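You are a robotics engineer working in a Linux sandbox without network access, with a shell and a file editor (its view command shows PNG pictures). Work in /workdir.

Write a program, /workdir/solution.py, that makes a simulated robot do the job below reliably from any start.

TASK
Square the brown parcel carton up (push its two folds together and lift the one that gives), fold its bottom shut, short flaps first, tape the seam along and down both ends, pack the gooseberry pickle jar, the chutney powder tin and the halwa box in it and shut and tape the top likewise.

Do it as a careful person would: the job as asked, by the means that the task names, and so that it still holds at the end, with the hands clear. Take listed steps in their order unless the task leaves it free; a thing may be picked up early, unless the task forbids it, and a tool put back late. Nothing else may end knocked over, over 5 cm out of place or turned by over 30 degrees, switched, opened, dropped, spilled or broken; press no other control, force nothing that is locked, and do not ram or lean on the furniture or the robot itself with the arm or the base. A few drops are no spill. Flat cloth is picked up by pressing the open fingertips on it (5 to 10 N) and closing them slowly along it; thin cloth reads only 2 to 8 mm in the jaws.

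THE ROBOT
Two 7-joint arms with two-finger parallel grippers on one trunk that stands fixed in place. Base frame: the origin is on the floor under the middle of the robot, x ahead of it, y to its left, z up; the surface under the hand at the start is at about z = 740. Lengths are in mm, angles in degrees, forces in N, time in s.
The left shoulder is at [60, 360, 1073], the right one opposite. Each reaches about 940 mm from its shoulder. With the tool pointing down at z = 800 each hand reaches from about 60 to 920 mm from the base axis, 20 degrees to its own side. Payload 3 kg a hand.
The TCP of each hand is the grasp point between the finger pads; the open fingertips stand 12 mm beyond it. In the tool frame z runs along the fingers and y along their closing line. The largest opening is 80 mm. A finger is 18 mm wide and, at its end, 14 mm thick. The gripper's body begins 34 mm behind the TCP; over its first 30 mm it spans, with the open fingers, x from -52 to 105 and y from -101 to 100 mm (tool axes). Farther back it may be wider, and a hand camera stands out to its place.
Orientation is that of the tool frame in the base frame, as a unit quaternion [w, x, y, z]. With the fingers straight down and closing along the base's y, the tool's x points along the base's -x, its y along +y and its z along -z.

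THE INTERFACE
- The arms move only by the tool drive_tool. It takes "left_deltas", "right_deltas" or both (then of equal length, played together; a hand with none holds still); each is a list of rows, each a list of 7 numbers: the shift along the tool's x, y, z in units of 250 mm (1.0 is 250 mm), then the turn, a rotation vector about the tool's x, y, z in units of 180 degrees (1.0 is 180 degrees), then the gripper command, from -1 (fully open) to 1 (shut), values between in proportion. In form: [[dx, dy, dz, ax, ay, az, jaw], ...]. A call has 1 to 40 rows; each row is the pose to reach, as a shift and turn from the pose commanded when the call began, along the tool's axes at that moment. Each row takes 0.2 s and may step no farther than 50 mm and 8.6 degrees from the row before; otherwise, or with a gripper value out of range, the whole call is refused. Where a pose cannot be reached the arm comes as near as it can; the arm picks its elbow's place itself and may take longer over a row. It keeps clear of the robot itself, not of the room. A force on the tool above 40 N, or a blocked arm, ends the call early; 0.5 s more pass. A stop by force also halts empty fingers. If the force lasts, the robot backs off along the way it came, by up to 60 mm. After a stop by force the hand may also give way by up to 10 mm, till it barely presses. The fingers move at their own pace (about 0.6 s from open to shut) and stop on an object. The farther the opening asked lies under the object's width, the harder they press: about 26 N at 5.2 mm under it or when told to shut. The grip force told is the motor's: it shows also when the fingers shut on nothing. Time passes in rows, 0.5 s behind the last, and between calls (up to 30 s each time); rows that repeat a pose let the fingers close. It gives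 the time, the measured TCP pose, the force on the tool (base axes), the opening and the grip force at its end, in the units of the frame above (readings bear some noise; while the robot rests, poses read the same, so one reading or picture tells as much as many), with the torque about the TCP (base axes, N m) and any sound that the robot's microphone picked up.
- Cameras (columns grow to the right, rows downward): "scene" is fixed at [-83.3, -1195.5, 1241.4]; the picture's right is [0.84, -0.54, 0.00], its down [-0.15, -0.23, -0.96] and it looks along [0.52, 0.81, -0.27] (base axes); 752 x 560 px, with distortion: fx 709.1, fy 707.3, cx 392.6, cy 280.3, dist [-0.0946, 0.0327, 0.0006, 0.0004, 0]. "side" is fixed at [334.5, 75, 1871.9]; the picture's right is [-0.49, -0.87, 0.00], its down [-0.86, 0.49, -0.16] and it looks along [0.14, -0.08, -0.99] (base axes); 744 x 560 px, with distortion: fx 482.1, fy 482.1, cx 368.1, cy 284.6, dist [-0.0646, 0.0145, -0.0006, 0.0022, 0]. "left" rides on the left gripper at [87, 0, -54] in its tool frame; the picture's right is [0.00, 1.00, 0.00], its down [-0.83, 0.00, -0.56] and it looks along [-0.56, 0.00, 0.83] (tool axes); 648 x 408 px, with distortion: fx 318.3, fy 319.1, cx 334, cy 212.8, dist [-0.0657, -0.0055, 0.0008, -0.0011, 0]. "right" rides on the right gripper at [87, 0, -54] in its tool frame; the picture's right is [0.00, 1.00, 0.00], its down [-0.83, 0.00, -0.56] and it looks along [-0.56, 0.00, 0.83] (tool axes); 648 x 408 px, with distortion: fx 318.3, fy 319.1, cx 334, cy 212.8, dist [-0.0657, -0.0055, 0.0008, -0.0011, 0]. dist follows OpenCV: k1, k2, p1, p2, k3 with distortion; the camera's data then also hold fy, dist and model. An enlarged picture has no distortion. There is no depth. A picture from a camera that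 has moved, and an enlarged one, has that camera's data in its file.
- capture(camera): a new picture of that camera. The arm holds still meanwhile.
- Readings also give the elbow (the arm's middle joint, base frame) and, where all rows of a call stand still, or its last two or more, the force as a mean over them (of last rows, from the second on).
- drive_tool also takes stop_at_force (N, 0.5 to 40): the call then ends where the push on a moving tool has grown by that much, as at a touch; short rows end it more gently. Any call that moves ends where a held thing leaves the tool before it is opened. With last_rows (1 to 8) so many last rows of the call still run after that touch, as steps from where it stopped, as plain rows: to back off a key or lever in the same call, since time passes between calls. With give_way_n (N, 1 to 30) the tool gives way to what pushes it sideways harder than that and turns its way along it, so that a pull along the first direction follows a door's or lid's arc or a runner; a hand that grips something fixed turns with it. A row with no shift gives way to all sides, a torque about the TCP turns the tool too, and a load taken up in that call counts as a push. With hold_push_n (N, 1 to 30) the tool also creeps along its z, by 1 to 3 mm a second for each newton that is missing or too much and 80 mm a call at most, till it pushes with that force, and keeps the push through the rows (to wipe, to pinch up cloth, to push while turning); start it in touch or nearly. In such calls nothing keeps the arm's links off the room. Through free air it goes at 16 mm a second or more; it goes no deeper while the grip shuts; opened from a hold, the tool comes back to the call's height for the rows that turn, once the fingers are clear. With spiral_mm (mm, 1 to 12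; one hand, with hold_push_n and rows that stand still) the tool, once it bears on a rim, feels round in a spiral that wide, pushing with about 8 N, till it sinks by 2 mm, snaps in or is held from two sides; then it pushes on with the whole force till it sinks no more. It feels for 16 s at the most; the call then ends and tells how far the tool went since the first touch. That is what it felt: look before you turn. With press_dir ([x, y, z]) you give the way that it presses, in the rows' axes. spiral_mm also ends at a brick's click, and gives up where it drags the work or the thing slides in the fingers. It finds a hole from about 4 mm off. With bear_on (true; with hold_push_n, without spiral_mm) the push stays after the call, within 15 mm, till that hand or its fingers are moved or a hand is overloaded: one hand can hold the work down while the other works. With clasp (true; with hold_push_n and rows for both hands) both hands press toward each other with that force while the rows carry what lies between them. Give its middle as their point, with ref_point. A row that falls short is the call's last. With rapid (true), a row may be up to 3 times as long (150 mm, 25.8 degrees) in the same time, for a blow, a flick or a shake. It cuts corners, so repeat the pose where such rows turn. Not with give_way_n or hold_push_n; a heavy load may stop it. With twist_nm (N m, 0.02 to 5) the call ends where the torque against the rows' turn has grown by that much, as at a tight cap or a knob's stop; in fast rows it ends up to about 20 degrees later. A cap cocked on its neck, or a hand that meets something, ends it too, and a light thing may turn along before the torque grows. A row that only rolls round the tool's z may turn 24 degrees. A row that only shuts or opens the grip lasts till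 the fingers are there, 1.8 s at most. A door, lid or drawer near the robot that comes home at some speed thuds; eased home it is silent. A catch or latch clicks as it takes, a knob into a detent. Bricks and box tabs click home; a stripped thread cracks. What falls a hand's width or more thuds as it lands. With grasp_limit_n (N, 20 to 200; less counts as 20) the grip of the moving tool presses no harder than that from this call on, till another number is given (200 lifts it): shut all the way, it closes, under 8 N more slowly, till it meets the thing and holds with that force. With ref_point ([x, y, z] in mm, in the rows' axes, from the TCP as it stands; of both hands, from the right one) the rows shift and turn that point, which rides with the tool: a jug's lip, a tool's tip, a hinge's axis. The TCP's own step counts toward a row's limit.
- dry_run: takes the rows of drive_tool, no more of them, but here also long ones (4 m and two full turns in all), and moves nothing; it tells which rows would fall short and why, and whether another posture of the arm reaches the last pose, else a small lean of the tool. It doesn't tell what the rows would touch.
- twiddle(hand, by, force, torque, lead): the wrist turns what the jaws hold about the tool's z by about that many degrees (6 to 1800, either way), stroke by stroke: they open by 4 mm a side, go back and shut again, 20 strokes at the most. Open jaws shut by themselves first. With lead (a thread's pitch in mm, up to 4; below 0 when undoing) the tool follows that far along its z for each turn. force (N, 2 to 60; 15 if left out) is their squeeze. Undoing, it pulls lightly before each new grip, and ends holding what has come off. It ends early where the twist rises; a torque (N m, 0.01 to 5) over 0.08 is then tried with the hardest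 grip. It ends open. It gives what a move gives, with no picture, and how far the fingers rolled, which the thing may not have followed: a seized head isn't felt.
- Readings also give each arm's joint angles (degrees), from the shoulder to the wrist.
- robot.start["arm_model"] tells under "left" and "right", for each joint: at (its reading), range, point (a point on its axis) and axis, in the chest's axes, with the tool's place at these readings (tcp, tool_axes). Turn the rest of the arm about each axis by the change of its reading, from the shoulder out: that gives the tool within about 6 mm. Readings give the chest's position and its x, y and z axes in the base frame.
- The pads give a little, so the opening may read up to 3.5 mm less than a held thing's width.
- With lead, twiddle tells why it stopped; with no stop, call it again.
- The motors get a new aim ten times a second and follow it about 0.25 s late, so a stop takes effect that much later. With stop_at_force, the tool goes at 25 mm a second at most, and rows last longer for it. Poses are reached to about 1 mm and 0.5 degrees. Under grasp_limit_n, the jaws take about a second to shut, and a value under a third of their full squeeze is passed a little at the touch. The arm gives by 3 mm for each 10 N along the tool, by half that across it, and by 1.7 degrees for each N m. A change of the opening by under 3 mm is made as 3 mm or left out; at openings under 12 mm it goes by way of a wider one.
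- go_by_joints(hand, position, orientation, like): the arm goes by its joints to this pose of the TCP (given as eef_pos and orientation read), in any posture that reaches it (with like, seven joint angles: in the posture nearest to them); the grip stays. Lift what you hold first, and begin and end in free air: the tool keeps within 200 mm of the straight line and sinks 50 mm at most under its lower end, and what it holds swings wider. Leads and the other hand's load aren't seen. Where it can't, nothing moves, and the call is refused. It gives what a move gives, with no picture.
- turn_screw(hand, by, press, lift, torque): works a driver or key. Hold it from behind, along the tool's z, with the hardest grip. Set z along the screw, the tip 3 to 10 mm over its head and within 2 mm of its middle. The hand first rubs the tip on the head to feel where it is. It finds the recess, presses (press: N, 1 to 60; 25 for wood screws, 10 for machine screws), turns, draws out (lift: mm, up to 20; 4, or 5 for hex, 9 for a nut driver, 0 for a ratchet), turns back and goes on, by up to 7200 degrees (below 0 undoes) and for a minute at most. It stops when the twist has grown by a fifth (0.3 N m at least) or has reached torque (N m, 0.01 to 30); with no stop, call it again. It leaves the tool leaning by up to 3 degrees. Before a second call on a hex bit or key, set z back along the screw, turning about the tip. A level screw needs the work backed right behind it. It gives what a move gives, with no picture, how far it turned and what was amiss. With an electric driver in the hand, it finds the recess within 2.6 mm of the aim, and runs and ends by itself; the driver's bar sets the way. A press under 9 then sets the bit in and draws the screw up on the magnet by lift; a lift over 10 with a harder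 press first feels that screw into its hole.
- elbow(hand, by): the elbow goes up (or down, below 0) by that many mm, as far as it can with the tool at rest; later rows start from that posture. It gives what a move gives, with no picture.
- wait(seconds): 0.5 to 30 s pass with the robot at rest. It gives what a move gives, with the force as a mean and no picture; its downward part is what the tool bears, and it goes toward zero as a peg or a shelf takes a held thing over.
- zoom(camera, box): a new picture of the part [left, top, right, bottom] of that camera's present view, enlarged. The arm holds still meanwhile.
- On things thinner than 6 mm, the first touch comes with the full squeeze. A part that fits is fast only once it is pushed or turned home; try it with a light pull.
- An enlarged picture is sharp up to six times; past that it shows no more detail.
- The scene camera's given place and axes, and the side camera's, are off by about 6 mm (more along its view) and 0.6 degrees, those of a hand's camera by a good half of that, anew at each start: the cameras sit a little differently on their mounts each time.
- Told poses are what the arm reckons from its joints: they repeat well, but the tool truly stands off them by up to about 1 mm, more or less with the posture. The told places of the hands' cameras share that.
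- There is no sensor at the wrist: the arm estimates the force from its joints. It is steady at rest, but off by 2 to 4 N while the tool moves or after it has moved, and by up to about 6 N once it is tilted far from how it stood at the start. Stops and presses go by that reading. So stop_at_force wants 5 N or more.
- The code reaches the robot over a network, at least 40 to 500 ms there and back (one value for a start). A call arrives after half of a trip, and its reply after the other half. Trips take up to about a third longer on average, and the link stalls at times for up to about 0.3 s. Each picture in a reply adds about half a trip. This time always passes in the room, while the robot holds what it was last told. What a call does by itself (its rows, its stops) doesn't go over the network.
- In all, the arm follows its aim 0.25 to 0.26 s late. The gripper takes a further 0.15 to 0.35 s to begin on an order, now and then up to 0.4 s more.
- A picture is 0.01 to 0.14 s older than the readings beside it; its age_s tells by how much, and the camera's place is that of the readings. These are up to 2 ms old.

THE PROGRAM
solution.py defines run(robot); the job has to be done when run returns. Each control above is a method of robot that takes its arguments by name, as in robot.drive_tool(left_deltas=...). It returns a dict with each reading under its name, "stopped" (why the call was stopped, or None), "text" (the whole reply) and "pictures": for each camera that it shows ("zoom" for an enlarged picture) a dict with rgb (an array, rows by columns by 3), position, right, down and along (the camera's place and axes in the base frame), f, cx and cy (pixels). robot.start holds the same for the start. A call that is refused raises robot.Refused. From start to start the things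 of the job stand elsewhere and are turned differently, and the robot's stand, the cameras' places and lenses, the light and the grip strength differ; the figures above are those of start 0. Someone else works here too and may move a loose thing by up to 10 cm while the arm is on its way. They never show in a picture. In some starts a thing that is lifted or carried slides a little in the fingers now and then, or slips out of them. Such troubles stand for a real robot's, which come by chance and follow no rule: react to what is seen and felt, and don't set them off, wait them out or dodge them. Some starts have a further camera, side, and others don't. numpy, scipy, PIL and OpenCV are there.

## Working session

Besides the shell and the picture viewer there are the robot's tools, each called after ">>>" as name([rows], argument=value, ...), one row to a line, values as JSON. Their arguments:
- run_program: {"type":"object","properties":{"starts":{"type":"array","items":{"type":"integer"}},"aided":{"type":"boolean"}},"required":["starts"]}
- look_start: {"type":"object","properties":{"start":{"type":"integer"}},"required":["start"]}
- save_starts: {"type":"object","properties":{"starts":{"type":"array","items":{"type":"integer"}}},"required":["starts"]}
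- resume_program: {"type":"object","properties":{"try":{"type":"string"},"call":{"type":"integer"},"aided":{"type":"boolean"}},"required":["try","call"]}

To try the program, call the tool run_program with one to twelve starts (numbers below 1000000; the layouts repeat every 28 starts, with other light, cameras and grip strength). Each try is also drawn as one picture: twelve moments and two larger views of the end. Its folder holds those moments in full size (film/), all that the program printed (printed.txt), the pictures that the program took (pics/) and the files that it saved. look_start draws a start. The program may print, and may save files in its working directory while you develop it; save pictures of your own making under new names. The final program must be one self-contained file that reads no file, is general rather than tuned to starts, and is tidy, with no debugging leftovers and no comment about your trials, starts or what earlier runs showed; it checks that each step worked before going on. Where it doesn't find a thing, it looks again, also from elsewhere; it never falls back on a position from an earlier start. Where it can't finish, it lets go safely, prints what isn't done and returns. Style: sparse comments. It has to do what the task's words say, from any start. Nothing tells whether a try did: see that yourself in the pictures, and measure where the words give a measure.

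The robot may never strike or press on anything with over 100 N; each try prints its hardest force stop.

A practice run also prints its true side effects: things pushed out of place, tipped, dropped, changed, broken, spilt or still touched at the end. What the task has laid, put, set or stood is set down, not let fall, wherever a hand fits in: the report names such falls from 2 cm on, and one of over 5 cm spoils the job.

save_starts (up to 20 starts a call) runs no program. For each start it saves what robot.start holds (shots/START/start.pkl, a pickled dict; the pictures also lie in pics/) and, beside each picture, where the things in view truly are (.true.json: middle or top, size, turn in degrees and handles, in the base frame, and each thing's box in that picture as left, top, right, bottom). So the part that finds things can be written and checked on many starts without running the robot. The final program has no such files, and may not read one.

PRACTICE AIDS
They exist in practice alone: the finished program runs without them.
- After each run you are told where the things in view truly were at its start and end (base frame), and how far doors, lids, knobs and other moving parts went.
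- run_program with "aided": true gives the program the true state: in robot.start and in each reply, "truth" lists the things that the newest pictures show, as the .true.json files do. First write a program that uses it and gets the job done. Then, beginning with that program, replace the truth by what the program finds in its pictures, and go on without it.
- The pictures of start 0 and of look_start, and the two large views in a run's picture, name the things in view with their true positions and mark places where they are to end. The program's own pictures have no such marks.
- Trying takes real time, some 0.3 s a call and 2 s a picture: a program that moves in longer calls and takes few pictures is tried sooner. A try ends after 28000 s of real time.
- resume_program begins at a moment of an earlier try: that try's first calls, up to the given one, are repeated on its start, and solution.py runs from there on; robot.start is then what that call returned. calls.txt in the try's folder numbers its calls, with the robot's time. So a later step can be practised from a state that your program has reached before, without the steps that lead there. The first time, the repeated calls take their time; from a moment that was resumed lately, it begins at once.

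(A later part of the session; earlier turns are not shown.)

```bash
cd /workdir; cat p/35_ways.py p/38_models.py p/45_layout.py
```

```text
# ---------------------------------------------------------------- ways

def dragging_way(route):
    """The right fingertips press on the flat carton and slide it along the route."""
    def on(spot, z):
        return jaws(tip_at(spot.at(70, 0, z), frame(-UP, -spot.n)), 80)

    return ([key(right=on(route[0], 120)), key(right=on(route[0], 22)), key(right=on(route[0], 4), step=6)]
            + [key(right=on(spot, 4), step=14, turn=3) for spot in route[1:]] + [key(right=on(route[-1], 120))])


def opening_way(tube):
    """Both hands push the folds together and the right one lifts its fold."""
    def lifted(angle, shift):
        squeeze, lean = np.interp(angle, [8, 20], [6, 4]), np.clip(angle - 30, 8, 50)
        level = angle - math.degrees(18 * (sind(lean) - sind(8)) / 200)
        return key(heel_pose(tube, shift + squeeze - 100, np.interp(angle, [12, 30], [0, 1.5]), lean),
                   fold_pose(tube, shift - squeeze + 100 + 140 * cosd(level), 140 * sind(level) + np.interp(level, [2, 30, 90], [3, 4.5, 3])))

    def beside(out, left, right, step):
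        return key(jaws(heel_pose(tube, -100 - out, left, 8), 50), jaws(fold_pose(tube, 240 + out, right), 50), step)

    way = [beside(12, 120, 120, 45), beside(12, 18, 18, 45), beside(12, 0, 6.5, 7), beside(1, 0, 6.5, 6), beside(-6, 0, 8, 2.5)]
    way += [lifted(a, np.interp(a, [30, 70], [0, 60])) for a in np.linspace(4, 88, 35)]
    way += [lifted(a, 60) for a in np.linspace(85, 42, 13)]
    left, right = shifted(way[-1]['left'], -20 * tube.e), shifted(way[-1]['right'], 25 * tube.e)
    return way + [key(left, right, 9), key(shifted(left, UP * 250), shifted(right, UP * 170))]


def bending_way(tube, angle):
    """The right hand takes the raised corner on past square, so that the folds lose their set."""
    way = [key(jaws(heel_pose(tube, -115, 140, 15), 50), jaws(straddle_pose(tube, angle, 80, 20, 12), 40)),
           key(heel_pose(tube, -115, 8, 15), straddle_pose(tube, angle, 15, 20, 12)),
           key(heel_pose(tube, -104, 1.5, 15), straddle_pose(tube, angle, 4, 20, 12), 7)]
    for a in np.linspace(angle, 84, 20):
        moved = tube.moved(np.interp(a, [angle + 8, 84], [0, 75]))
        way.append(key(heel_pose(moved, -101, 1.5, np.clip(a - 28, 15, 50)),
                       straddle_pose(moved, a, np.interp(a, [angle, 78, 84], [4, 3, 2]), 20)))
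    heel = way[-1]['left']
    way += [key(right=straddle_pose(moved, 86, -1, 20)), key(right=straddle_pose(moved, 88, -4, 20))]
    way += [key(shifted(heel, tube.e * s + UP * z)) for s, z in ((-30, 10), (-60, 220), (-260, 260))]
    way += [key(right=straddle_pose(moved, a, np.interp(a, [90, 120], [-4, -2]), np.interp(a, [90, 110], [20, 0])))
            for a in np.linspace(91, 131, 15)]
    way += [key(right=straddle_pose(moved, a, np.interp(a, [60, 105, 120], [3, -3, -2]), 0)) for a in np.linspace(128, 60, 21)]
    return way + [key(right=straddle_pose(moved, 60, 150, 0))]


def standing_way(tube, angle, goal, foot, hand):
    """The hand takes the lying carton by its upper near flap and stands it at goal: (approach, carry, retreat)."""
    height, start = 140 * sind(angle) + 7, tube.at(70 * cosd(angle))

    def grip(tilt, bend, t, lift, slide):
        turn = rot(UP, t * wrap(goal.yaw - tube.yaw)) @ rot(-tube.e, tilt)
        middle = start + (goal.c - start) * t + tube.n * slide + UP * (foot * sind(tilt) + height / 2 * cosd(tilt) + lift)
        along = rot(-tube.e, bend) @ tube.n
        return middle + turn @ (UP * (height / 2 - 1.7) - tube.n * 51 - along * 48), turn @ frame(along, SIDE[hand] * tube.e)

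    carry = [grip(8 + 82 * t, 27 * (1 - t), t, np.interp(t, [0, .3, 1], [0, 12, 15]), 9 * (1 - t)) for t in np.linspace(0, 1, 19)]
    around = grip(0, 0, 0, 0, 0)[0], carry[0][1]
    before, down = shifted(around, UP * 5 - tube.n * 55), shifted(carry[-1], -15 * UP)
    stages = ([(jaws(shifted(before, UP * 130), 80), 45), (before, 45), (around, 20), (jaws(around, 40), 45),
               (jaws(carry[0], 30), 8), (jaws(carry[0], 0), 45)],
              [(pose, 25) for pose in carry[1:]] + [(down, 4)], [(jaws(down, 40), 45), (shifted(down, UP * 90), 30)])
    return [[key(**{hand: pose}, step=step) for pose, step in stage] for stage in stages]


def crease_key(box, hinge, inset, dz, step=45):
    return pair(lambda side: jaws(crease_pose(box, side, hinge, inset, dz), 0), step)


def creasing_way(box, hinge, depth):
    """Both hands fold the short flaps in: (approach, press, retreat)."""
    return ([crease_key(box, hinge, *at) for at in ((-28, 120), (-28, 35), (-12, 35, 15), (0, 32, 7), (17, 22, 7))],
            [crease_key(box, hinge, 17, depth, 5)],
            [crease_key(box, hinge, *at) for at in ((17, 30, 12), (-5, 45, 15), (-28, 120))])


def folding_way(box, hinge, spread):
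    """The left hand keeps the short flaps down while the right folds the far flap, then folds the near one."""
    def push(side, lean):
        def at(angle, reach, lean, x, back=0, out=0, dz=0):
            return jaws(shifted(flap_pose(box, side, hinge + 4, angle, reach, lean, x, back), side * box.n * out + UP * dz), 30)

        if spread:
            before = [at(-75, 70, 15, -9, 14, 14, 130), at(-75, 70, 15, -9, 14, 14), at(-50, 70, 15, -9, 14), at(-25, 70, 15, -9, 14),
                      at(-8, 70, 25, -9, 2), at(10, 70, lean, -3)]
        else:
            before = [at(0, 70, lean, 3, 0, 30, 70), at(0, 70, lean, 3, 0, 22), at(0, 70, lean, 3), at(15, 70, lean, 0)]
        stroke = [at(30, 70, lean, -2), at(45, 70, lean, -3), at(60, 46, lean, 9), at(75, 35, lean, 9), at(90, 28, lean, 9, dz=-2)]
        return before[:2], before[2:] + stroke, [at(60, 35, lean, 9), at(40, 45, lean, -9, 0, 20, 90)]

    def keeper(z, n=-28):
        return jaws(keeper_pose(box, hinge + z, n, 6), 80)

    far, near = push(1, 40), push(-1, 38)
    way = [key(keeper(110), far[0][0]), key(keeper(48)), key(keeper(-8), step=12), key(right=far[0][1])]
    way += [key(right=pose, step=9, turn=4) for pose in far[1]]
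    way += [key(keeper(40), step=20), key(keeper(95, -45))] + [key(pose) for pose in near[0]]
    way += [key(pose, step=9, turn=4) for pose in near[1]]
    return way + [key(near[2][0], far[2][0], 12), key(near[2][1], far[2][1], 30)]


def gun_pose(gun, lift=0.0, tilt=18):
    return gun.at(-45, -17.5, 29 + lift), frame(gun.e * sind(tilt) - UP * cosd(tilt), -gun.e)


def taping_way(box, top):
    """The left hand holds the flaps while the gun rolls up one end, along the seam and down the other, in stages."""
    def roller(s, z, pitch, n=0):
        return roller_pose(box, s, top + z, pitch, 0, n)

    def holder(s, z, n=0):
        return jaws(seam_pose(box, s, top + z, 12 * (s < 0), n), 48)

    passing = 150 - top
    return {
        'ready': [key(holder(-430, 300 - top, -200), roller(150, passing + 60, 30, -170)), key(right=roller(-135, passing, 10, -140)),
                  key(right=roller(-140, passing, 10)), key(right=roller(-130, -42, 10)), key(holder(-200, 300 - top, -240)),
                  key(holder(20, 70, -200)), key(holder(70, 58, -90)), key(holder(70, 55), step=25), key(holder(70, -4), step=10)],
        'up': [key(right=roller(-96, -42, 10), step=30), key(right=roller(-96, -6, 10), step=5)],
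        'over': [key(right=roller(-108, 3, 10), step=6), key(right=roller(-98, 9, 8), step=5), key(right=roller(-80, 8, 8), step=6),
                 key(holder(70, 18), step=12), key(holder(70, 28, -110), step=30), key(holder(-20, 50, -205)),
                 key(right=roller(20, 9, 12), step=8), key(right=roller(75, 9, 25), step=8), key(right=roller(95, 10, 45), step=6, turn=5),
                 key(holder(-70, 25, -130)), key(holder(-70, 15), step=30), key(holder(-70, -5), step=5)],
        'down': [key(right=roller(107, 7, 58), step=5, turn=5), key(right=roller(114, -2, 72), step=5, turn=5),
                 key(right=roller(113, -10, 85), step=5, turn=5), key(right=roller(112, -42, 85), step=5)],
        'cut': [key(right=roller(128, -42, 80), step=8), key(right=roller(165, -40, 40), step=12, turn=6),
                key(right=roller(250, -35, 15), step=12, turn=6)],
        'clear': [key(holder(-70, 40), step=20), key(holder(-70, 200, -120), roller(250, passing + 60, 15))],
    }


def turning_way(box, goal):
    """Both hands turn the upturned carton to goal, clasp its ends and roll it onto its far side."""
    def along(t):
        return Spot(*(box.c + (goal.c - box.c) * t)[:2], box.yaw + wrap(goal.yaw - box.yaw) * t)

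    def clasp(tilt, lift, squeeze, step=8):
        return pair(lambda side: jaws(clasp_pose(goal, side, tilt, lift, squeeze), 26), step, 5 if step < 20 else 8)

    def nudge(t, squeeze, z, step):
        return pair(lambda side: jaws(nudge_pose(along(t), side, squeeze, z), 70), step, 3)

    way = [nudge(0, -35, 270, 45), nudge(0, -20, 150, 45)] + [nudge(t, 0, 150, 9) for t in np.linspace(0, 1, 5)] + [nudge(1, -15, 150, 9)]
    way += [clasp(0, 0, -20, 45), clasp(0, 0, -3), clasp(0, 0, 4, 3)] + [clasp(tilt, 12, 4) for tilt in np.linspace(0, 90, 13)]
    return way + [clasp(90, 0, 4, 5), clasp(90, 0, -25, 15), clasp(90, 200, -50, 45)]


def spreading_way(box):
    """Both hands bend the long top flaps outwards, out of the way of the packing."""
    def at(angle, out=0, dz=0, step=9):
        return pair(lambda side: jaws(spread_pose(box, side, angle, out, dz), 50), step)

    return ([at(0, 30, 90, 45), at(0, -18, 35, 45), at(0, -18, 15, 15), at(0, -8, 0, 15)]
            + [at(a) for a in (*range(0, 120, 10), 118, 100, 80, 60, 45)] + [at(45, 0, 130, 45)])


def item_pose(spot, z, lean):
    """Left hand over an item, its camera towards spot.e and leaning that way."""
    return spot.at(0, 0, z), frame(-UP * cosd(lean) - spot.e * sind(lean), spot.e)


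def survey_key(x):
    """Both cameras look over the table."""
    return pair(lambda side: (V(x, -100 - side * 310, TABLE + 420), DOWN))


def near_key(spot):
    """Both cameras look at the spot slantwise."""
    return pair(lambda side: (spot.c + V(-150, -side * 150, 330), frame(-UP, heading(180 + side * 45))))


def perch_key(spot):
    """Both cameras look down at the spot, each from its own side."""
    return pair(lambda side: (spot.c + V(-83, -side * 190, 476), frame(-UP, -side * Y)))


# ---------------------------------------------------------------- the things

@dataclasses.dataclass
class Carton:
    """spot is the middle of the lowest wall while the carton lies, and of its footprint once it stands.

    angle is that of its corners. short and long tell how far the near (or upper) flaps are folded in;
    the flaps of the other end are either straight or shut.
    """
    spot: Spot
    angle: float = 2.0
    standing: bool = False
    shut: bool = False
    short: float = 0.0
    long: float = 0.0

    @property
    def foot(self):
        return 53 if self.shut else 121

    @property
    def hinge(self):
        return 99 if self.shut else 168

    def middle(self):
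        return self.spot if self.standing else self.spot.moved(70 * cosd(self.angle))

    def panels(self):
        """Middles, axes and half sizes of the walls and flaps."""
        rise = V(cosd(self.angle), 0, sind(self.angle))
        core, aside = 70 * rise + 3.3 * UP, np.cross(Y, rise)
        found = []
        for middle, across, inward, width, depth, fold in (
                (core - 70 * rise, X, UP, 100, 51, self.long), (core + 70 * rise, X, -UP, 100, 51, self.long),
                (core - 100 * X, rise, aside, 70, 47, self.short), (core + 100 * X, rise, -aside, 70, 47, self.short)):
            middle = middle - 1.7 * inward
            found.append((middle, (across, Y, inward), (width, 50, 1.7)))
            for end, bent in ((-Y, fold), (Y, 90 * self.shut)):
                along = end * cosd(bent) + inward * sind(bent)
                found.append((middle + end * depth + along * 35, (across, along, np.cross(across, along)), (width - 0.5, 35, 1.7)))
        middles, axes, halves = (np.array(part, float) for part in zip(*found))
        turn = rot(UP, self.spot.yaw)
        if self.standing:
            middles, turn = middles - core - Y * self.foot, turn @ rot(-X, 90)
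        return self.spot.c + middles @ turn.T, axes @ turn.T, halves


@dataclasses.dataclass
class Item:
    spot: Spot
    top: float


def disc(radius, s=0.0, n=0.0, z=0.0, count=24):
    """Points on a circle, each with its outward normal."""
    normals = np.array([heading(a) for a in np.arange(count) * 360 / count])
    return np.hstack([V(s, n, z) + radius * normals, normals])


def oblong(half_s, half_n, s=0.0, n=0.0, z=0.0):
    """Points on a rectangle's sides, each with its outward normal."""
    return np.array([(*(V(s, n, z) + sign * normal * out + along * t), *(sign * normal))
                     for normal, out, along, half in ((X, half_s, Y, half_n), (Y, half_n, X, half_s)) for sign in (-1, 1)
                     for t in np.linspace(5 - half, half - 5, int(half / 3))])


@dataclasses.dataclass
class Kind:
    colour: str
    rim: np.ndarray
    height: float
    width: float
    yaws: tuple = (0,)

    def outline(self, spot):
        return cv2.convexHull((self.rim[:, :3] @ rot(UP, spot.yaw).T + spot.c)[:, :2].astype(np.float32))[:, 0]


ITEMS = HALWA, JAR, TIN = 'halwa box', 'gooseberry pickle jar', 'chutney powder tin'
KINDS = {HALWA: Kind('orange', oblong(40, 20), 60, 40, tuple(range(0, 180, 10))),
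         JAR: Kind('yellow', disc(27), 68, 54), TIN: Kind('yellow', disc(27.5), 70, 55)}
GUN_RIM = np.vstack([disc(37.5, 36.5, 11.3, 54), oblong(63, 11.5, -90, -17.2, 43)])
GUN_ROLL = disc(45, 36.5, 11.3, 54)[:, :3]


# ---------------------------------------------------------------- choice of places

ORIGIN = Spot(0, 0, 0)


def swept(way, gun=False):
    """Spheres around the hands at all waypoints."""
    solids = {'left': HAND, 'right': np.vstack([HAND, GUN]) if gun else HAND}
    return np.vstack([placed(solids[h], k[h]) for k in way for h in HANDS if k[h]])


def moved_to(solid, spot):
    return placed(solid, (spot.c - TABLE * UP, rot(UP, spot.yaw)))


def short_of(value, wanted):
    return max(0.0, wanted - value) ** 2 / wanted


def route_between(a, b, lag=1.0, count=7):
    """Places from a to b; with a lag over 1 the turning comes late."""
    return [Spot(*(a.c + (b.c - a.c) * t)[:2], a.yaw + wrap(b.yaw - a.yaw) * t ** lag) for t in np.linspace(0, 1, count)]


def choose_work(ground):
    """Where the standing carton is folded, taped and packed."""
    foot = dotted(rectangle(ORIGIN, (-104, 104), (-74, 74)))
    stand = dotted(rectangle(ORIGIN, (-130, 130), (-80, 80)))
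    early = np.vstack([swept(spreading_way(ORIGIN)), swept(turning_way(ORIGIN, ORIGIN.moved(40))),
                       swept(sum(taping_way(ORIGIN, 174).values(), []), gun=True)])
    late = np.vstack([swept(sum(creasing_way(ORIGIN, 99, 0), [])), swept(folding_way(ORIGIN, 99, True)),
                      swept(sum(taping_way(ORIGIN, 106).values(), []), gun=True)])

    def cost(spot, aside):
        x, y = spot.c[:2]
        room = min(ground.clearance(moved_to(stand, spot)), ground.clearance(moved_to(early, spot), ['gun']),
                   ground.clearance(moved_to(late, spot), ['gun', *ITEMS]))
        far = np.interp(x, [520, 590], [1, 5])
        return (short_of(room, 25) + 0.5 * short_of(ground.support(moved_to(foot, spot)), 15) + 0.05 * abs(x - 490) + max(0, x - 590)
                + far * (0.03 * abs(y + 110) + 0.3 * abs(aside)))

    # The farther off the carton stands, the more it has to be turned for the right hand to reach behind it.
    places = [(Spot(x, y, np.interp(x, [470, 530, 590], [242, 236, 228]) + aside), aside)
              for x in range(450, 611, 10) for y in range(-200, -59, 10) for aside in (-8, -4, 0, 4)]
    return min(places, key=lambda place: cost(*place))[0]


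def choose_squaring(ground, flat, work):
    """The route along which the flat carton is slid to where there is room to square it and stand it up."""
    outline = dotted(rectangle(ORIGIN, (-102, 242), (-121, 121)), 3)
    base = dotted(rectangle(ORIGIN, (-100, 240), (-51, 51)))
    hands = swept(opening_way(ORIGIN) + bending_way(ORIGIN.moved(60), 40))
    lying = dotted(rectangle(ORIGIN, (-100, 130), (-121, 121)), 3)
    at_present = min(ground.clearance(moved_to(outline, flat)), 12)

    def at_rest(spot):
        x, y = spot.c[:2]
        carried = min(ground.clearance(moved_to(lying, s)) for s in route_between(spot.moved(135), work, count=4)[:3])
        shift = np.linalg.norm(spot.c - flat.c) + 2 * abs(wrap(spot.yaw - flat.yaw))
        awkward = (max(0, 470 - x) + max(0, x - 620) + max(0, y - 10) + max(0, np.interp(x, [500, 600], [-170, -110]) - y)
                   + 2 * max(0, abs(wrap(spot.yaw - 270)) - 8))
        return (short_of(min(ground.clearance(moved_to(hands, spot)), carried), 25) + 0.25 * awkward
                + 3 * short_of(ground.support(moved_to(base, spot)), 12) + 0.02 * shift + 3 * (shift > 0))

    def on_the_way(route):
        return 3 * max(0, at_present - min(ground.clearance(moved_to(outline, s)) for s in route))

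    spots = [flat] + [Spot(x, y, yaw) for x in range(440, 681, 15) for y in range(-200, 41, 10) for yaw in range(254, 295, 8)]
    rated = sorted(((at_rest(spot), spot) for spot in spots), key=lambda r: r[0])[:150]
    routes = [(cost, route_between(flat, spot, lag, 13)) for cost, spot in rated for lag in (1, 2.5, 0.4)]
    return min(routes, key=lambda r: r[0] + on_the_way(r[1]))[1]


def choose_turning(ground, work):
    """Where the carton is turned over."""
    def cost(spot):
        room = ground.clearance(swept(turning_way(work, spot)), ['gun'])
        return short_of(room, 25) + 0.04 * np.linalg.norm(spot.c - work.c) + 0.3 * abs(spot.yaw - 265)

    return min((Spot(*work.at(s)[:2], yaw) for s in range(-40, 91, 10) for yaw in (257, 265, 273)), key=cost)


def choose_parking(ground, home, busy):
    """A place for the gun, as near its own as can be, that is clear of the solid busy."""
    def cost(spot):
        trial = Ground()
        trial.mark('gun', 58, gun_outlines(spot))
        outline = dotted(rectangle(spot, (-100, 154), (-63, 63)))
        return (short_of(trial.clearance(busy), 25) + 3 * short_of(min(ground.support(outline), ground.clearance(outline, ['gun'])), 15)
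                + 0.03 * np.linalg.norm(spot.c - home.c))

    return min((Spot(*home.c[:2] + V(dx, dy), home.yaw) for dx in range(-60, 61, 30) for dy in range(0, -241, -20)), key=cost)
```

```bash
cd /workdir; cat p/40_eyes.py p/50_job.py
```

```text
# ---------------------------------------------------------------- vision

def chroma(rgb):
    red, green, blue = np.moveaxis(np.log(rgb + 4.0), -1, 0)
    return blue - red, green - (red + blue) / 2


def opened(mask, size):
    return cv2.morphologyEx(mask.astype(np.uint8), cv2.MORPH_OPEN, np.ones((size, size), np.uint8)) > 0


class View:
    """One picture of a hand's camera. Colours are told by how they differ from the table's."""

    def __init__(self, hand, picture, mount):
        self.hand, self.rgb = hand, picture['rgb'].astype(np.float32)
        self.told = np.array(picture['position'], float), np.column_stack([picture[k] for k in ('right', 'down', 'along')])
        self.lens = np.array([[picture['f'], 0, picture['cx']], [0, picture.get('fy', picture['f']), picture['cy']], [0, 0, 1]])
        self.distortion = np.array(picture.get('dist', np.zeros(5)), float)
        self.remount(mount)
        smooth = cv2.GaussianBlur(self.rgb, (0, 0), 0.8)
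        cool, green = chroma(smooth)
        light = smooth.mean(-1)
        table = (cool > 0.1) & (cool < 0.6) & (green > 0.02) & (light > 50)
        if table.mean() > 0.02:
            cool, green = cool - np.median(cool[table]), green - np.median(green[table])
        else:
            cool, green = cool - 0.27, green - 0.06
        warm = (cool < -0.6) & (green > -0.1) & (light > 22)
        self.green = green
        self.masks = {'table': (cool > -0.16) & (cool < 0.3) & (green > -0.05) & (green < 0.1) & (light > 25),
                      'blue': (cool > 0.4) & (light > 25), 'card': warm & (green < 0.26),
                      'orange': warm & (cool < -1.1) & (green < 0.2), 'yellow': warm & (green > 0.22)}

    def remount(self, mount):
        """Correct the told place of the camera by a shift and a turn in its own axes."""
        self.origin = self.told[0] + self.told[1] @ mount[:3]
        self.axes = self.told[1] @ cv2.Rodrigues(np.radians(mount[3:]))[0]

    def pixels(self, points):
        local = (points - self.origin) @ self.axes
        depth = np.maximum(local[..., 2], 1e-3)
        x, y = np.clip(local[..., 0] / depth, -1.4, 1.4), np.clip(local[..., 1] / depth, -1.4, 1.4)
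        (k1, k2, p1, p2), r = self.distortion[:4], x * x + y * y
        gain = 1 + k1 * r + k2 * r * r
        x, y = x * gain + 2 * p1 * x * y + p2 * (r + 2 * x * x), y * gain + p1 * (r + 2 * y * y) + 2 * p2 * x * y
        return np.stack([x * self.lens[0, 0] + self.lens[0, 2], y * self.lens[1, 1] + self.lens[1, 2]], -1)

    def sights(self, pixels):
        """Directions of the pixels in the camera's axes."""
        if not len(pixels):
            return np.empty((0, 3))
        flat = cv2.undistortPoints(np.array(pixels, float)[:, None], self.lens, self.distortion)[:, 0]
        sights = np.column_stack([flat, np.ones(len(flat))])
        return sights / np.linalg.norm(sights, axis=1, keepdims=True)

    @staticmethod
    def read(image, pixels):
        """Values of the image at the pixels; NaN outside it."""
        where = np.moveaxis(pixels[..., ::-1], -1, 0)
        if image.ndim == 3:
            return np.stack([View.read(image[..., i], pixels) for i in range(3)], -1)
        return map_coordinates(image.astype(np.float32), where, order=1, cval=np.nan)

    def share(self, colour, points):
        return self.read(self.masks[colour], self.pixels(points))

    def card_edge(self):
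        """Pixels, to a fraction, where card borders on the table."""
        card, table = (self.masks[colour].astype(np.float32) for colour in ('card', 'table'))
        field = cv2.GaussianBlur(card - table, (0, 0), 1.5)
        inner = field > 0
        rows, columns = np.nonzero(inner & (cv2.erode(inner.astype(np.uint8), np.eye(3, dtype=np.uint8) | 1) == 0))
        pixels = np.column_stack([columns, rows]).astype(float)
        inward = np.column_stack([g[rows, columns] for g in np.gradient(field)[::-1]])
        inward /= np.linalg.norm(inward, axis=1, keepdims=True) + 1e-9
        keep = (self.read(card, pixels + 2 * inward) > 0.9) & (self.read(table, pixels - 4 * inward) > 0.9)
        pixels, inward, offsets = pixels[keep], inward[keep], np.arange(-4, 2.1, 0.5)
        profile = self.read(self.rgb[..., 0] - self.rgb[..., 2], pixels[:, None] + offsets[:, None] * inward[:, None])
        level = np.clip((profile - profile[:, :1]) / (profile[:, -1:] - profile[:, :1] + 1e-6), 0, 1)
        return pixels + (offsets[-1] + 0.25 - 0.5 * level.sum(1))[:, None] * inward


def miss_distance(origin, rays, panels):
    """By how much each ray passes the nearest panel; negative where it meets one."""
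    middles, axes, halves = panels
    along = np.einsum('rk,pak->rpa', rays, axes)
    start = np.einsum('pk,pak->pa', origin - middles, axes)
    a, b = np.roll(along, 1, 2), np.roll(along, 2, 2)
    apart = abs(np.roll(start, 1, 1) * b - np.roll(start, 2, 1) * a) - np.roll(halves, 1, 1) * abs(b) - np.roll(halves, 2, 1) * abs(a)
    return (apart / (np.hypot(a, b) + 1e-9)).max(2).min(1)


def set_out(points, places):
    """The points of a thing at each of the places (x, y, yaw)."""
    c, s = np.cos(np.radians(places[:, 2:])), np.sin(np.radians(places[:, 2:]))
    x, y, z = points[:, 0], points[:, 1], points[:, 2]
    return np.stack([places[:, :1] + c * x - s * y, places[:, 1:2] + s * x + c * y, np.broadcast_to(TABLE + z, (len(places), len(z)))], -1)


def places_about(spot, reach, step, yaws):
    offsets = np.arange(-(reach // step), reach // step + 1) * step
    return np.array([(spot.c[0] + x, spot.c[1] + y, yaw) for x in offsets for y in offsets for yaw in yaws], float)


def likeness(views, colour, inside, outside, places):
    """How well the colour covers the points inside, and spares those outside, with the thing at each place."""
    scores = np.full((len(views), len(places)), np.nan)
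    for score, view in zip(scores, views):
        middle = view.share(colour, set_out(inside[::len(inside) // 4], places))
        score[np.isfinite(middle).all(1)] = 0
        likely = np.nansum(middle, 1) > 1
        covered, spilt = (view.share(colour, set_out(points, places[likely])) for points in (inside, outside))
        score[likely] = np.where(np.isfinite(covered).mean(1) > 0.7, np.nan_to_num(covered, nan=0.5).mean(1)
                                 - np.nan_to_num(spilt).sum(1) / max(1, len(outside)), np.nan)
    return np.nansum(scores, 0) / np.maximum(np.isfinite(scores).sum(0), min(2, len(views)) * 0.65)


def match(views, colour, rim, z, places):
    """Scores of the places for a coloured top face with this rim."""
    inside, outside = (np.vstack([rim[:, :3] + rim[:, 3:] * d for d in ds]) + UP * z for ds in ((-4, -11), (9,)))
    return likeness(views, colour, inside, outside, places)


def trace(views, rim, spot, z, free_height=False):
    """Fit the rim to the colour edges beside it. Returns the place, the height and the share of edges that agree."""
    state = V(*spot.c[:2], spot.yaw, z)

    def posed(state):
        turn = rot(UP, state[2])
        return rim[:, :3] @ turn.T + V(state[0], state[1], TABLE + state[3]), rim[:, 3:] @ turn.T

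    def misses(state):
        points, normals = posed(state)
        out = []
        for view, chosen, rays in edges:
            hits = view.origin + rays * ((points[chosen, 2] - view.origin[2]) / rays[:, 2])[:, None]
            out.append(((hits - points[chosen]) * normals[chosen]).sum(1))
        return np.concatenate(out + [(state - first) * V(0.01, 0.01, 0.02, 0.05 if free_height else 50)])

    first = state
    for reach in (8, 5, 3):
        points, normals = posed(state)
        offsets, edges = np.arange(-reach, reach + 0.1, 0.25), []
        for view in views:
            pixels = view.pixels(points[:, None] + offsets[:, None] * normals[:, None])
            change = gaussian_filter1d(view.read(view.rgb, pixels), 3, axis=1, order=1, mode='nearest')
            strength = np.linalg.norm(change, axis=2) * (1 - 0.4 * (offsets / reach) ** 2)
            facing = ((view.origin - points) * normals).sum(1) / (view.origin[2] - points[:, 2])
            chosen = np.flatnonzero(np.isfinite(strength).all(1) & (facing < 0.1))
            edges.append((view, chosen, view.sights(pixels[chosen, strength[chosen].argmax(1)]) @ view.axes.T))
        state = least_squares(misses, state, loss='cauchy', f_scale=0.8).x
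    left = abs(misses(state)[:-4])
    return Spot(*state[:3]), state[3], float((left < 1.5).sum() / max(len(left), 0.4 * len(rim)))


class Eyes:
    def __init__(self, rig, ground):
        self.rig, self.ground = rig, ground
        self.mounts = {h: np.zeros(6) for h in HANDS}

    def take(self, hands=HANDS):
        self.rig.send('wait', seconds=0.5)
        return [View(h, self.rig.robot.capture(camera=h)['pictures'][h], self.mounts[h]) for h in hands]

    @staticmethod
    def seek_carton(views, guess, reach, turn):
        """The guess, moved to where card best covers it."""
        middles, axes, halves = dataclasses.replace(guess, spot=Spot(0, 0, 0)).panels()
        inside = np.vstack([middles + (axes[:, 0] * (halves[:, :1] - 4) * a + axes[:, 1] * (halves[:, 1:2] - 4) * b)
                            for a, b in ((0, 0), (-1, -1), (-1, 1), (1, -1), (1, 1), (0, -1), (0, 1))]) - TABLE * UP
        spot = guess.spot
        for step, turn_step in ((20, 8), (6, 2)):
            places = places_about(spot, reach, step, spot.yaw + np.arange(-(turn // turn_step), turn // turn_step + 1) * turn_step)
            away = np.linalg.norm(places - V(*guess.spot.c[:2], guess.spot.yaw), axis=1)
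            spot, reach, turn = Spot(*places[np.argmax(likeness(views, 'card', inside, inside[:0], places) - 5e-5 * away)]), 18, 6
        return dataclasses.replace(guess, spot=spot)

    def fit_carton(self, views, guess, slack, calibrate=False):
        """Fit the carton's silhouette; slack is how far angle, short and long may be off. Also returns the share that agrees."""
        data = []
        for view in views:
            rows, columns = np.nonzero(cv2.erode(view.masks['table'].astype(np.uint8), np.ones((5, 5), np.uint8))[::7, ::7])
            edge, bare = view.sights(view.card_edge()[::2]), view.sights(7 * np.column_stack([columns, rows]))
            data.append([sights[miss_distance(view.origin, sights @ view.axes.T, guess.panels()) < near]
                         for sights, near in ((edge, 45), (bare, 25))])
        first = np.r_[guess.spot.c[:2], guess.spot.yaw, guess.angle, guess.short, guess.long, np.zeros(12 * calibrate)]
        spread = np.r_[100, 100, 30, slack, np.tile([2.5, 2.5, 2.5, 0.25, 0.25, 0.25], 2 * calibrate)]

        def carton(state):
            return dataclasses.replace(guess, spot=Spot(*state[:3]), angle=state[3], short=state[4], long=state[5])

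        def misses(state):
            panels, edges, bare = carton(state).panels(), [], []
            for view, sights in zip(views, data):
                if calibrate:
                    view.remount(state[6:].reshape(2, 6)[HANDS.index(view.hand)])
                edges.append(miss_distance(view.origin, sights[0] @ view.axes.T, panels))
                bare.append(np.minimum(miss_distance(view.origin, sights[1] @ view.axes.T, panels), 0))
            return np.concatenate(edges), np.concatenate(bare)

        def costs(state, scale):
            miss = np.concatenate(misses(state))
            return np.r_[scale * np.sign(miss) * np.sqrt(np.log1p((miss / scale) ** 2)), 4 * (state - first) / spread]

        state = first
        for scale in (6, 1.5):
            state = least_squares(costs, state, args=(scale,), x_scale=np.minimum(spread, 2), diff_step=None, max_nfev=15).x
        edges, bare = misses(state)
        if calibrate:
            self.mounts = dict(zip(HANDS, state[6:].reshape(2, 6)))
        good, bad = (abs(edges) < 3).sum(), 3 * (bare < -4).sum() + ((abs(edges) > 3) & (edges < 12)).sum()
        return carton(state), float(good / max(good + bad, 60))

    def carton(self, views, guess, slack=(15, 20, 20)):
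        """The carton as seen, or None."""
        found, agreeing = self.fit_carton(views, guess, slack)
        if agreeing < 0.85:
            found, agreeing = max((found, agreeing), self.fit_carton(views, self.seek_carton(views, guess, 140, 48), slack),
                                  key=lambda fit: fit[1])
        self.agreeing = agreeing  #dev
        return found if agreeing > 0.6 else None

    @staticmethod
    def gun(views, about, reach, yaws):
        places = places_about(about, reach, 8, yaws)
        inside = GUN_RIM[:, :3] - 7 * GUN_RIM[:, 3:]
        scores = likeness(views, 'blue', inside, inside[:0], places) * likeness(views, 'card', GUN_ROLL, inside[:0], places)
        spot, _, agreeing = trace(views, GUN_RIM, Spot(*places[scores.argmax()]), 0)
        print('gun', scores.max(), agreeing)  #dev
        return spot if scores.max() > 0.35 and agreeing > 0.4 else None

    @staticmethod
    def item(views, name, about, reach, others=()):
        """The item near the spot about, or None; others are the spots of items that are not meant."""
        kind = KINDS[name]
        places = places_about(about, reach, 5, kind.yaws)
        for other in others:
            places = places[np.linalg.norm(places[:, :2] - other.c[:2], axis=1) > 35]
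        scores = match(views, kind.colour, kind.rim, kind.height + 6, places)
        best = np.argmax(scores - 0.15 / reach * np.linalg.norm(places[:, :2] - about.c[:2], axis=1))
        spot, top, agreeing = trace(views, kind.rim, Spot(*places[best]), kind.height + 6, len(views) > 1)
        top = kind.height + 8 * (top > kind.height + 3.5)
        spot, _, agreeing = trace(views, kind.rim, spot, top)
        print('item', name, scores[best], agreeing)  #dev
        return Item(spot, top) if scores[best] > 0.4 and agreeing > 0.5 else None

    def items(self, views):
        """All items that can be found. The jar's lid is the greener of the two."""
        found = {}
        for name in KINDS:
            item = self.item(views, name, Spot(600, 160, 0), 300, [other.spot for other in found.values()])
            if item:
                found[name] = item
        if JAR in found and TIN in found:
            def green(item):
                lid = disc(16)[:, :3] + item.spot.at(0, 0, item.top)
                return np.nanmedian([view.read(view.green, view.pixels(lid)) for view in views])

            found[TIN], found[JAR] = sorted((found[JAR], found[TIN]), key=green)
        return found

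    def map_table(self, views, carton, gun, items):
        """Enter the table's edges and whatever else stands on it in the map."""
        ground, points = self.ground, self.ground.points()
        free = opened(np.any([view.share('table', points) > 0.9 for view in views], 0), 4)
        flat = ground.fill([rectangle(carton.spot, (-112, 252), (-133, 133))])
        labels = cv2.connectedComponents((free | flat).astype(np.uint8))[1]
        free &= labels == labels[flat][0]
        ground.table = ground.distance(ground.fill([cv2.boxPoints(cv2.minAreaRect(points[free][:, :2].astype(np.float32)))]))
        ground.mark('gun', 58, gun_outlines(gun))
        for name, item in items.items():
            ground.mark(name, item.top, [KINDS[name].outline(item.spot)])
        rest = opened((ground.table < -12) & ~free & ~flat & (ground.things['gun'][1] > 25), 4)
        tall = opened(rest & (np.min([ground.things[name][1] for name in items], 0) > 70), 9)
        ground.things['low'] = 8, ground.distance(rest)
        ground.things['tall'] = 130, ground.distance(tall)
        ground.things['high'] = 270, np.maximum(ground.distance(tall), 70 - ground.distance(free))


# ---------------------------------------------------------------- the job

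# Where each item goes in the carton (s, n), the heading of the hand's camera from e, and the hand's lean.
PLACES = {HALWA: (0, 0, -119, 0), JAR: (63, -10, 180, 20), TIN: (-63, 10, 0, 20)}


class Job:
    def __init__(self, robot):
        self.ground = Ground()
        self.rig = Rig(robot, self.ground)
        self.eyes = Eyes(self.rig, self.ground)
        self.carton = self.gun = self.gun_home = self.work = self.turning = None
        self.items = {}

    def steps(self):
        return [('find the things', self.find_things), ('make room for the carton', self.make_room),
                ('push the carton open', self.push_open), ('square the carton', self.square),
                ('stand the carton on its top', self.stand_up), ('fold the short bottom flaps', self.fold_short),
                ('fold the long bottom flaps', self.fold_long), ('tape the bottom', self.tape),
                ('turn the carton over', self.turn_over), ('stand the carton on its bottom', self.stand_up),
                ('spread the top flaps', self.spread), *((f'pack the {name}', functools.partial(self.pack, name)) for name in ITEMS),
                ('fold the short top flaps', self.fold_short), ('fold the long top flaps', self.fold_long),
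                ('tape the top', self.tape)]

    def look(self, **expected):
        """Find the carton from above, where it is expected to be."""
        guess = dataclasses.replace(self.carton, **expected)
        self.rig.enter([perch_key(guess.middle())], guess.middle())
        self.carton = self.eyes.carton(self.eyes.take(), guess)
        if not self.carton:
            raise Failed('the carton is not to be seen')

    def do(self, way):
        self.rig.enter(way, self.carton.middle())
        self.rig.follow(way[1:])

    def find_things(self):
        rig, eyes = self.rig, self.eyes
        for x in (330, 400, 270):
            rig.follow([survey_key(x)])
            views = eyes.take()
            guess = eyes.seek_carton(views, Carton(Spot(550, -120, 280)), 260, 88)
            for look in (near_key, perch_key):
                rig.follow([look(guess.middle())])
                views += eyes.take()
            self.carton, agreeing = eyes.fit_carton(views, guess, (0.3, 0.1, 0.1), calibrate=True)
            self.gun, self.items = eyes.gun(views, Spot(580, -480, 0), 240, range(-48, 73, 8)), eyes.items(views)
            if agreeing > 0.85 and self.gun and len(self.items) == len(ITEMS):
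                break
        else:
            raise Failed('the carton, the tape gun or an item is not to be seen')
        eyes.map_table(views, self.carton, self.gun, self.items)
        self.gun_home, self.work = self.gun, choose_work(self.ground)

    def make_room(self):
        route = choose_squaring(self.ground, self.carton.spot, self.work)
        if np.linalg.norm(route[-1].c - route[0].c) > 0 or route[-1].yaw != route[0].yaw:
            self.do(dragging_way(route))
            self.look(spot=route[-1])

    def push_open(self):
        self.do(opening_way(self.carton.spot))
        self.look(spot=self.carton.spot.moved(60), angle=40)

    def square(self):
        self.do(bending_way(self.carton.spot, self.carton.angle))
        self.look(spot=self.carton.spot.moved(75), angle=62)

    def stand_up(self):
        ways = {h: standing_way(self.carton.spot, self.carton.angle, self.work, self.carton.foot, h) for h in HANDS}
        hand = max(HANDS, key=lambda h: self.rig.ease(h, sum(ways[h], [])))
        approach, carry, retreat = ways[hand]
        self.do(approach + carry + retreat)
        self.look(spot=self.work, standing=True, angle=max(72, self.carton.angle))

    def fold_short(self):
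        box, hinge = self.carton.spot, self.carton.hinge
        depth = -7 if hinge > 120 else -3
        approach, press, retreat = creasing_way(box, hinge, depth)
        self.rig.enter(approach + press + retreat, box)
        self.rig.follow(approach[1:])
        for _ in range(8):
            if self.rig.follow(press, stop_at_force=18):
                break
            self.rig.follow(retreat[:1] + approach[-1:])
        self.rig.follow(retreat)
        self.look(angle=90, short=55)

    def fold_long(self):
        self.do(folding_way(self.carton.spot, self.carton.hinge, self.carton.long < -25))
        self.look(long=46, short=55)

    def take_gun(self, further):
        def ways(gun):
            return ([key(right=jaws(gun_pose(gun.moved(-45), 220, 0), 60))], [key(right=gun_pose(gun, 55, 15))],
                    [key(right=gun_pose(gun, 0, 15), step=12), key(right=jaws(gun_pose(gun, 0, 15), 0))],
                    [key(right=gun_pose(gun, 50), step=10), key(right=gun_pose(gun, 330), step=25)])

        self.rig.enter(sum(ways(self.gun), []) + [key(right=k['right']) for k in further if k['right']], self.carton.spot)
        self.gun = self.eyes.gun(self.eyes.take(['right']), self.gun, 24, self.gun.yaw + np.arange(-12, 13, 4))
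        _, near, grip, lift = ways(self.gun)
        self.rig.follow(near)
        self.eyes.gun(self.eyes.take(['right']), self.gun, 24, self.gun.yaw + np.arange(-12, 13, 4))
        self.rig.follow(grip + lift)
        self.rig.load['right'] = GUN

    def put_gun(self, spot):
        lower = [key(right=gun_pose(spot, 330, 17)), key(right=gun_pose(spot, 60, 17), step=25), key(right=gun_pose(spot, 1, 17), step=6)]
        self.rig.enter(lower, self.carton.spot)
        self.rig.follow(lower)
        self.rig.follow([key(right=jaws(gun_pose(spot, 1, 17), 56)), key(right=gun_pose(spot, 250, 17))])
        self.rig.load['right'], self.gun = None, spot
        self.ground.mark('gun', 58, gun_outlines(spot))

    def tape(self):
        box, bottom = self.carton.spot, self.carton.hinge > 120
        stages = taping_way(box, self.carton.hinge + 6)
        whole = sum(stages.values(), [])
        self.take_gun(whole)
        self.rig.enter(whole, box)
        for name, way in stages.items():
            self.rig.heard = ''
            self.rig.follow(way)
            print(name, self.rig.heard)  #dev
        parking = self.gun_home
        if bottom:
            self.turning = choose_turning(self.ground, box)
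            parking = choose_parking(self.ground, self.gun_home, swept(turning_way(box, self.turning)))
        self.put_gun(parking)
        self.look(long=90, short=90)

    def turn_over(self):
        self.do(turning_way(self.carton.spot, self.turning))
        self.look(spot=self.turning.moved(0, 35), standing=False, shut=True, short=0, long=0)

    def spread(self):
        self.do(spreading_way(self.carton.spot))
        self.look(long=-58)

    def pack(self, name):
        item, box, views = self.items[name], self.carton.spot, []
        for aside in (-35, 35):
            above = [key(jaws(item_pose(Spot(*item.spot.c[:2] + V(-10, aside), 180), item.top + 130, 0), 80))]
            self.rig.follow(above) if views else self.rig.enter(above, box)
            views += self.eyes.take(['left'])
        item = self.eyes.item(views, name, item.spot, 20)
        s, n, facing, lean = PLACES[name]
        goal = Spot(*box.at(s, n)[:2], box.yaw + facing)
        depth, release = (3, 83) if lean else (5, 67)
        yaws = range(0, 360, 20) if lean else (item.spot.yaw, item.spot.yaw + 180)

        def ways(yaw):
            at = Spot(*item.spot.c[:2], yaw)
            z = item.top - depth
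            take = [key(jaws(item_pose(at, z + 170, lean), KINDS[name].width + 20)), key(item_pose(at, z + 30, lean)),
                    key(item_pose(at, z, lean), step=10), key(jaws(item_pose(at, z, lean), 0))]
            carry = [key(item_pose(at, z + 20, lean), step=10), key(item_pose(at, 265, lean), step=30),
                     key(item_pose(goal, 265, lean), step=35, turn=6), key(item_pose(goal, release + 45, lean), step=25),
                     key(item_pose(goal, release, lean), step=6)]
            leave = [key(jaws(item_pose(goal, release, lean), KINDS[name].width + 9)), key(item_pose(goal, release + 50, lean), step=15),
                     key(item_pose(goal, 265, lean))]
            return take, carry, leave

        def worth(yaw):
            take, carry, _ = ways(yaw)
            postures = self.rig.arms['left'].follow(self.rig.joints('left'), [k['left'] for k in take[:3] + carry[1:]])
            return min(self.ground.clearance(swept(take), [name]), 8) * 3 + min(postures[1], 15) - 0.03 * abs(wrap(yaw - goal.yaw))

        take, carry, leave = ways(max(yaws, key=worth))
        self.rig.enter(take + carry + leave, box)
        self.rig.follow(take[1:], grasp_limit_n=20)
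        self.rig.follow(carry)
        self.rig.follow(leave, grasp_limit_n=200)
        del self.ground.things[name]
        self.look()


def run(robot):
    job = Job(robot)
    for name, step in job.steps():
        step()
```

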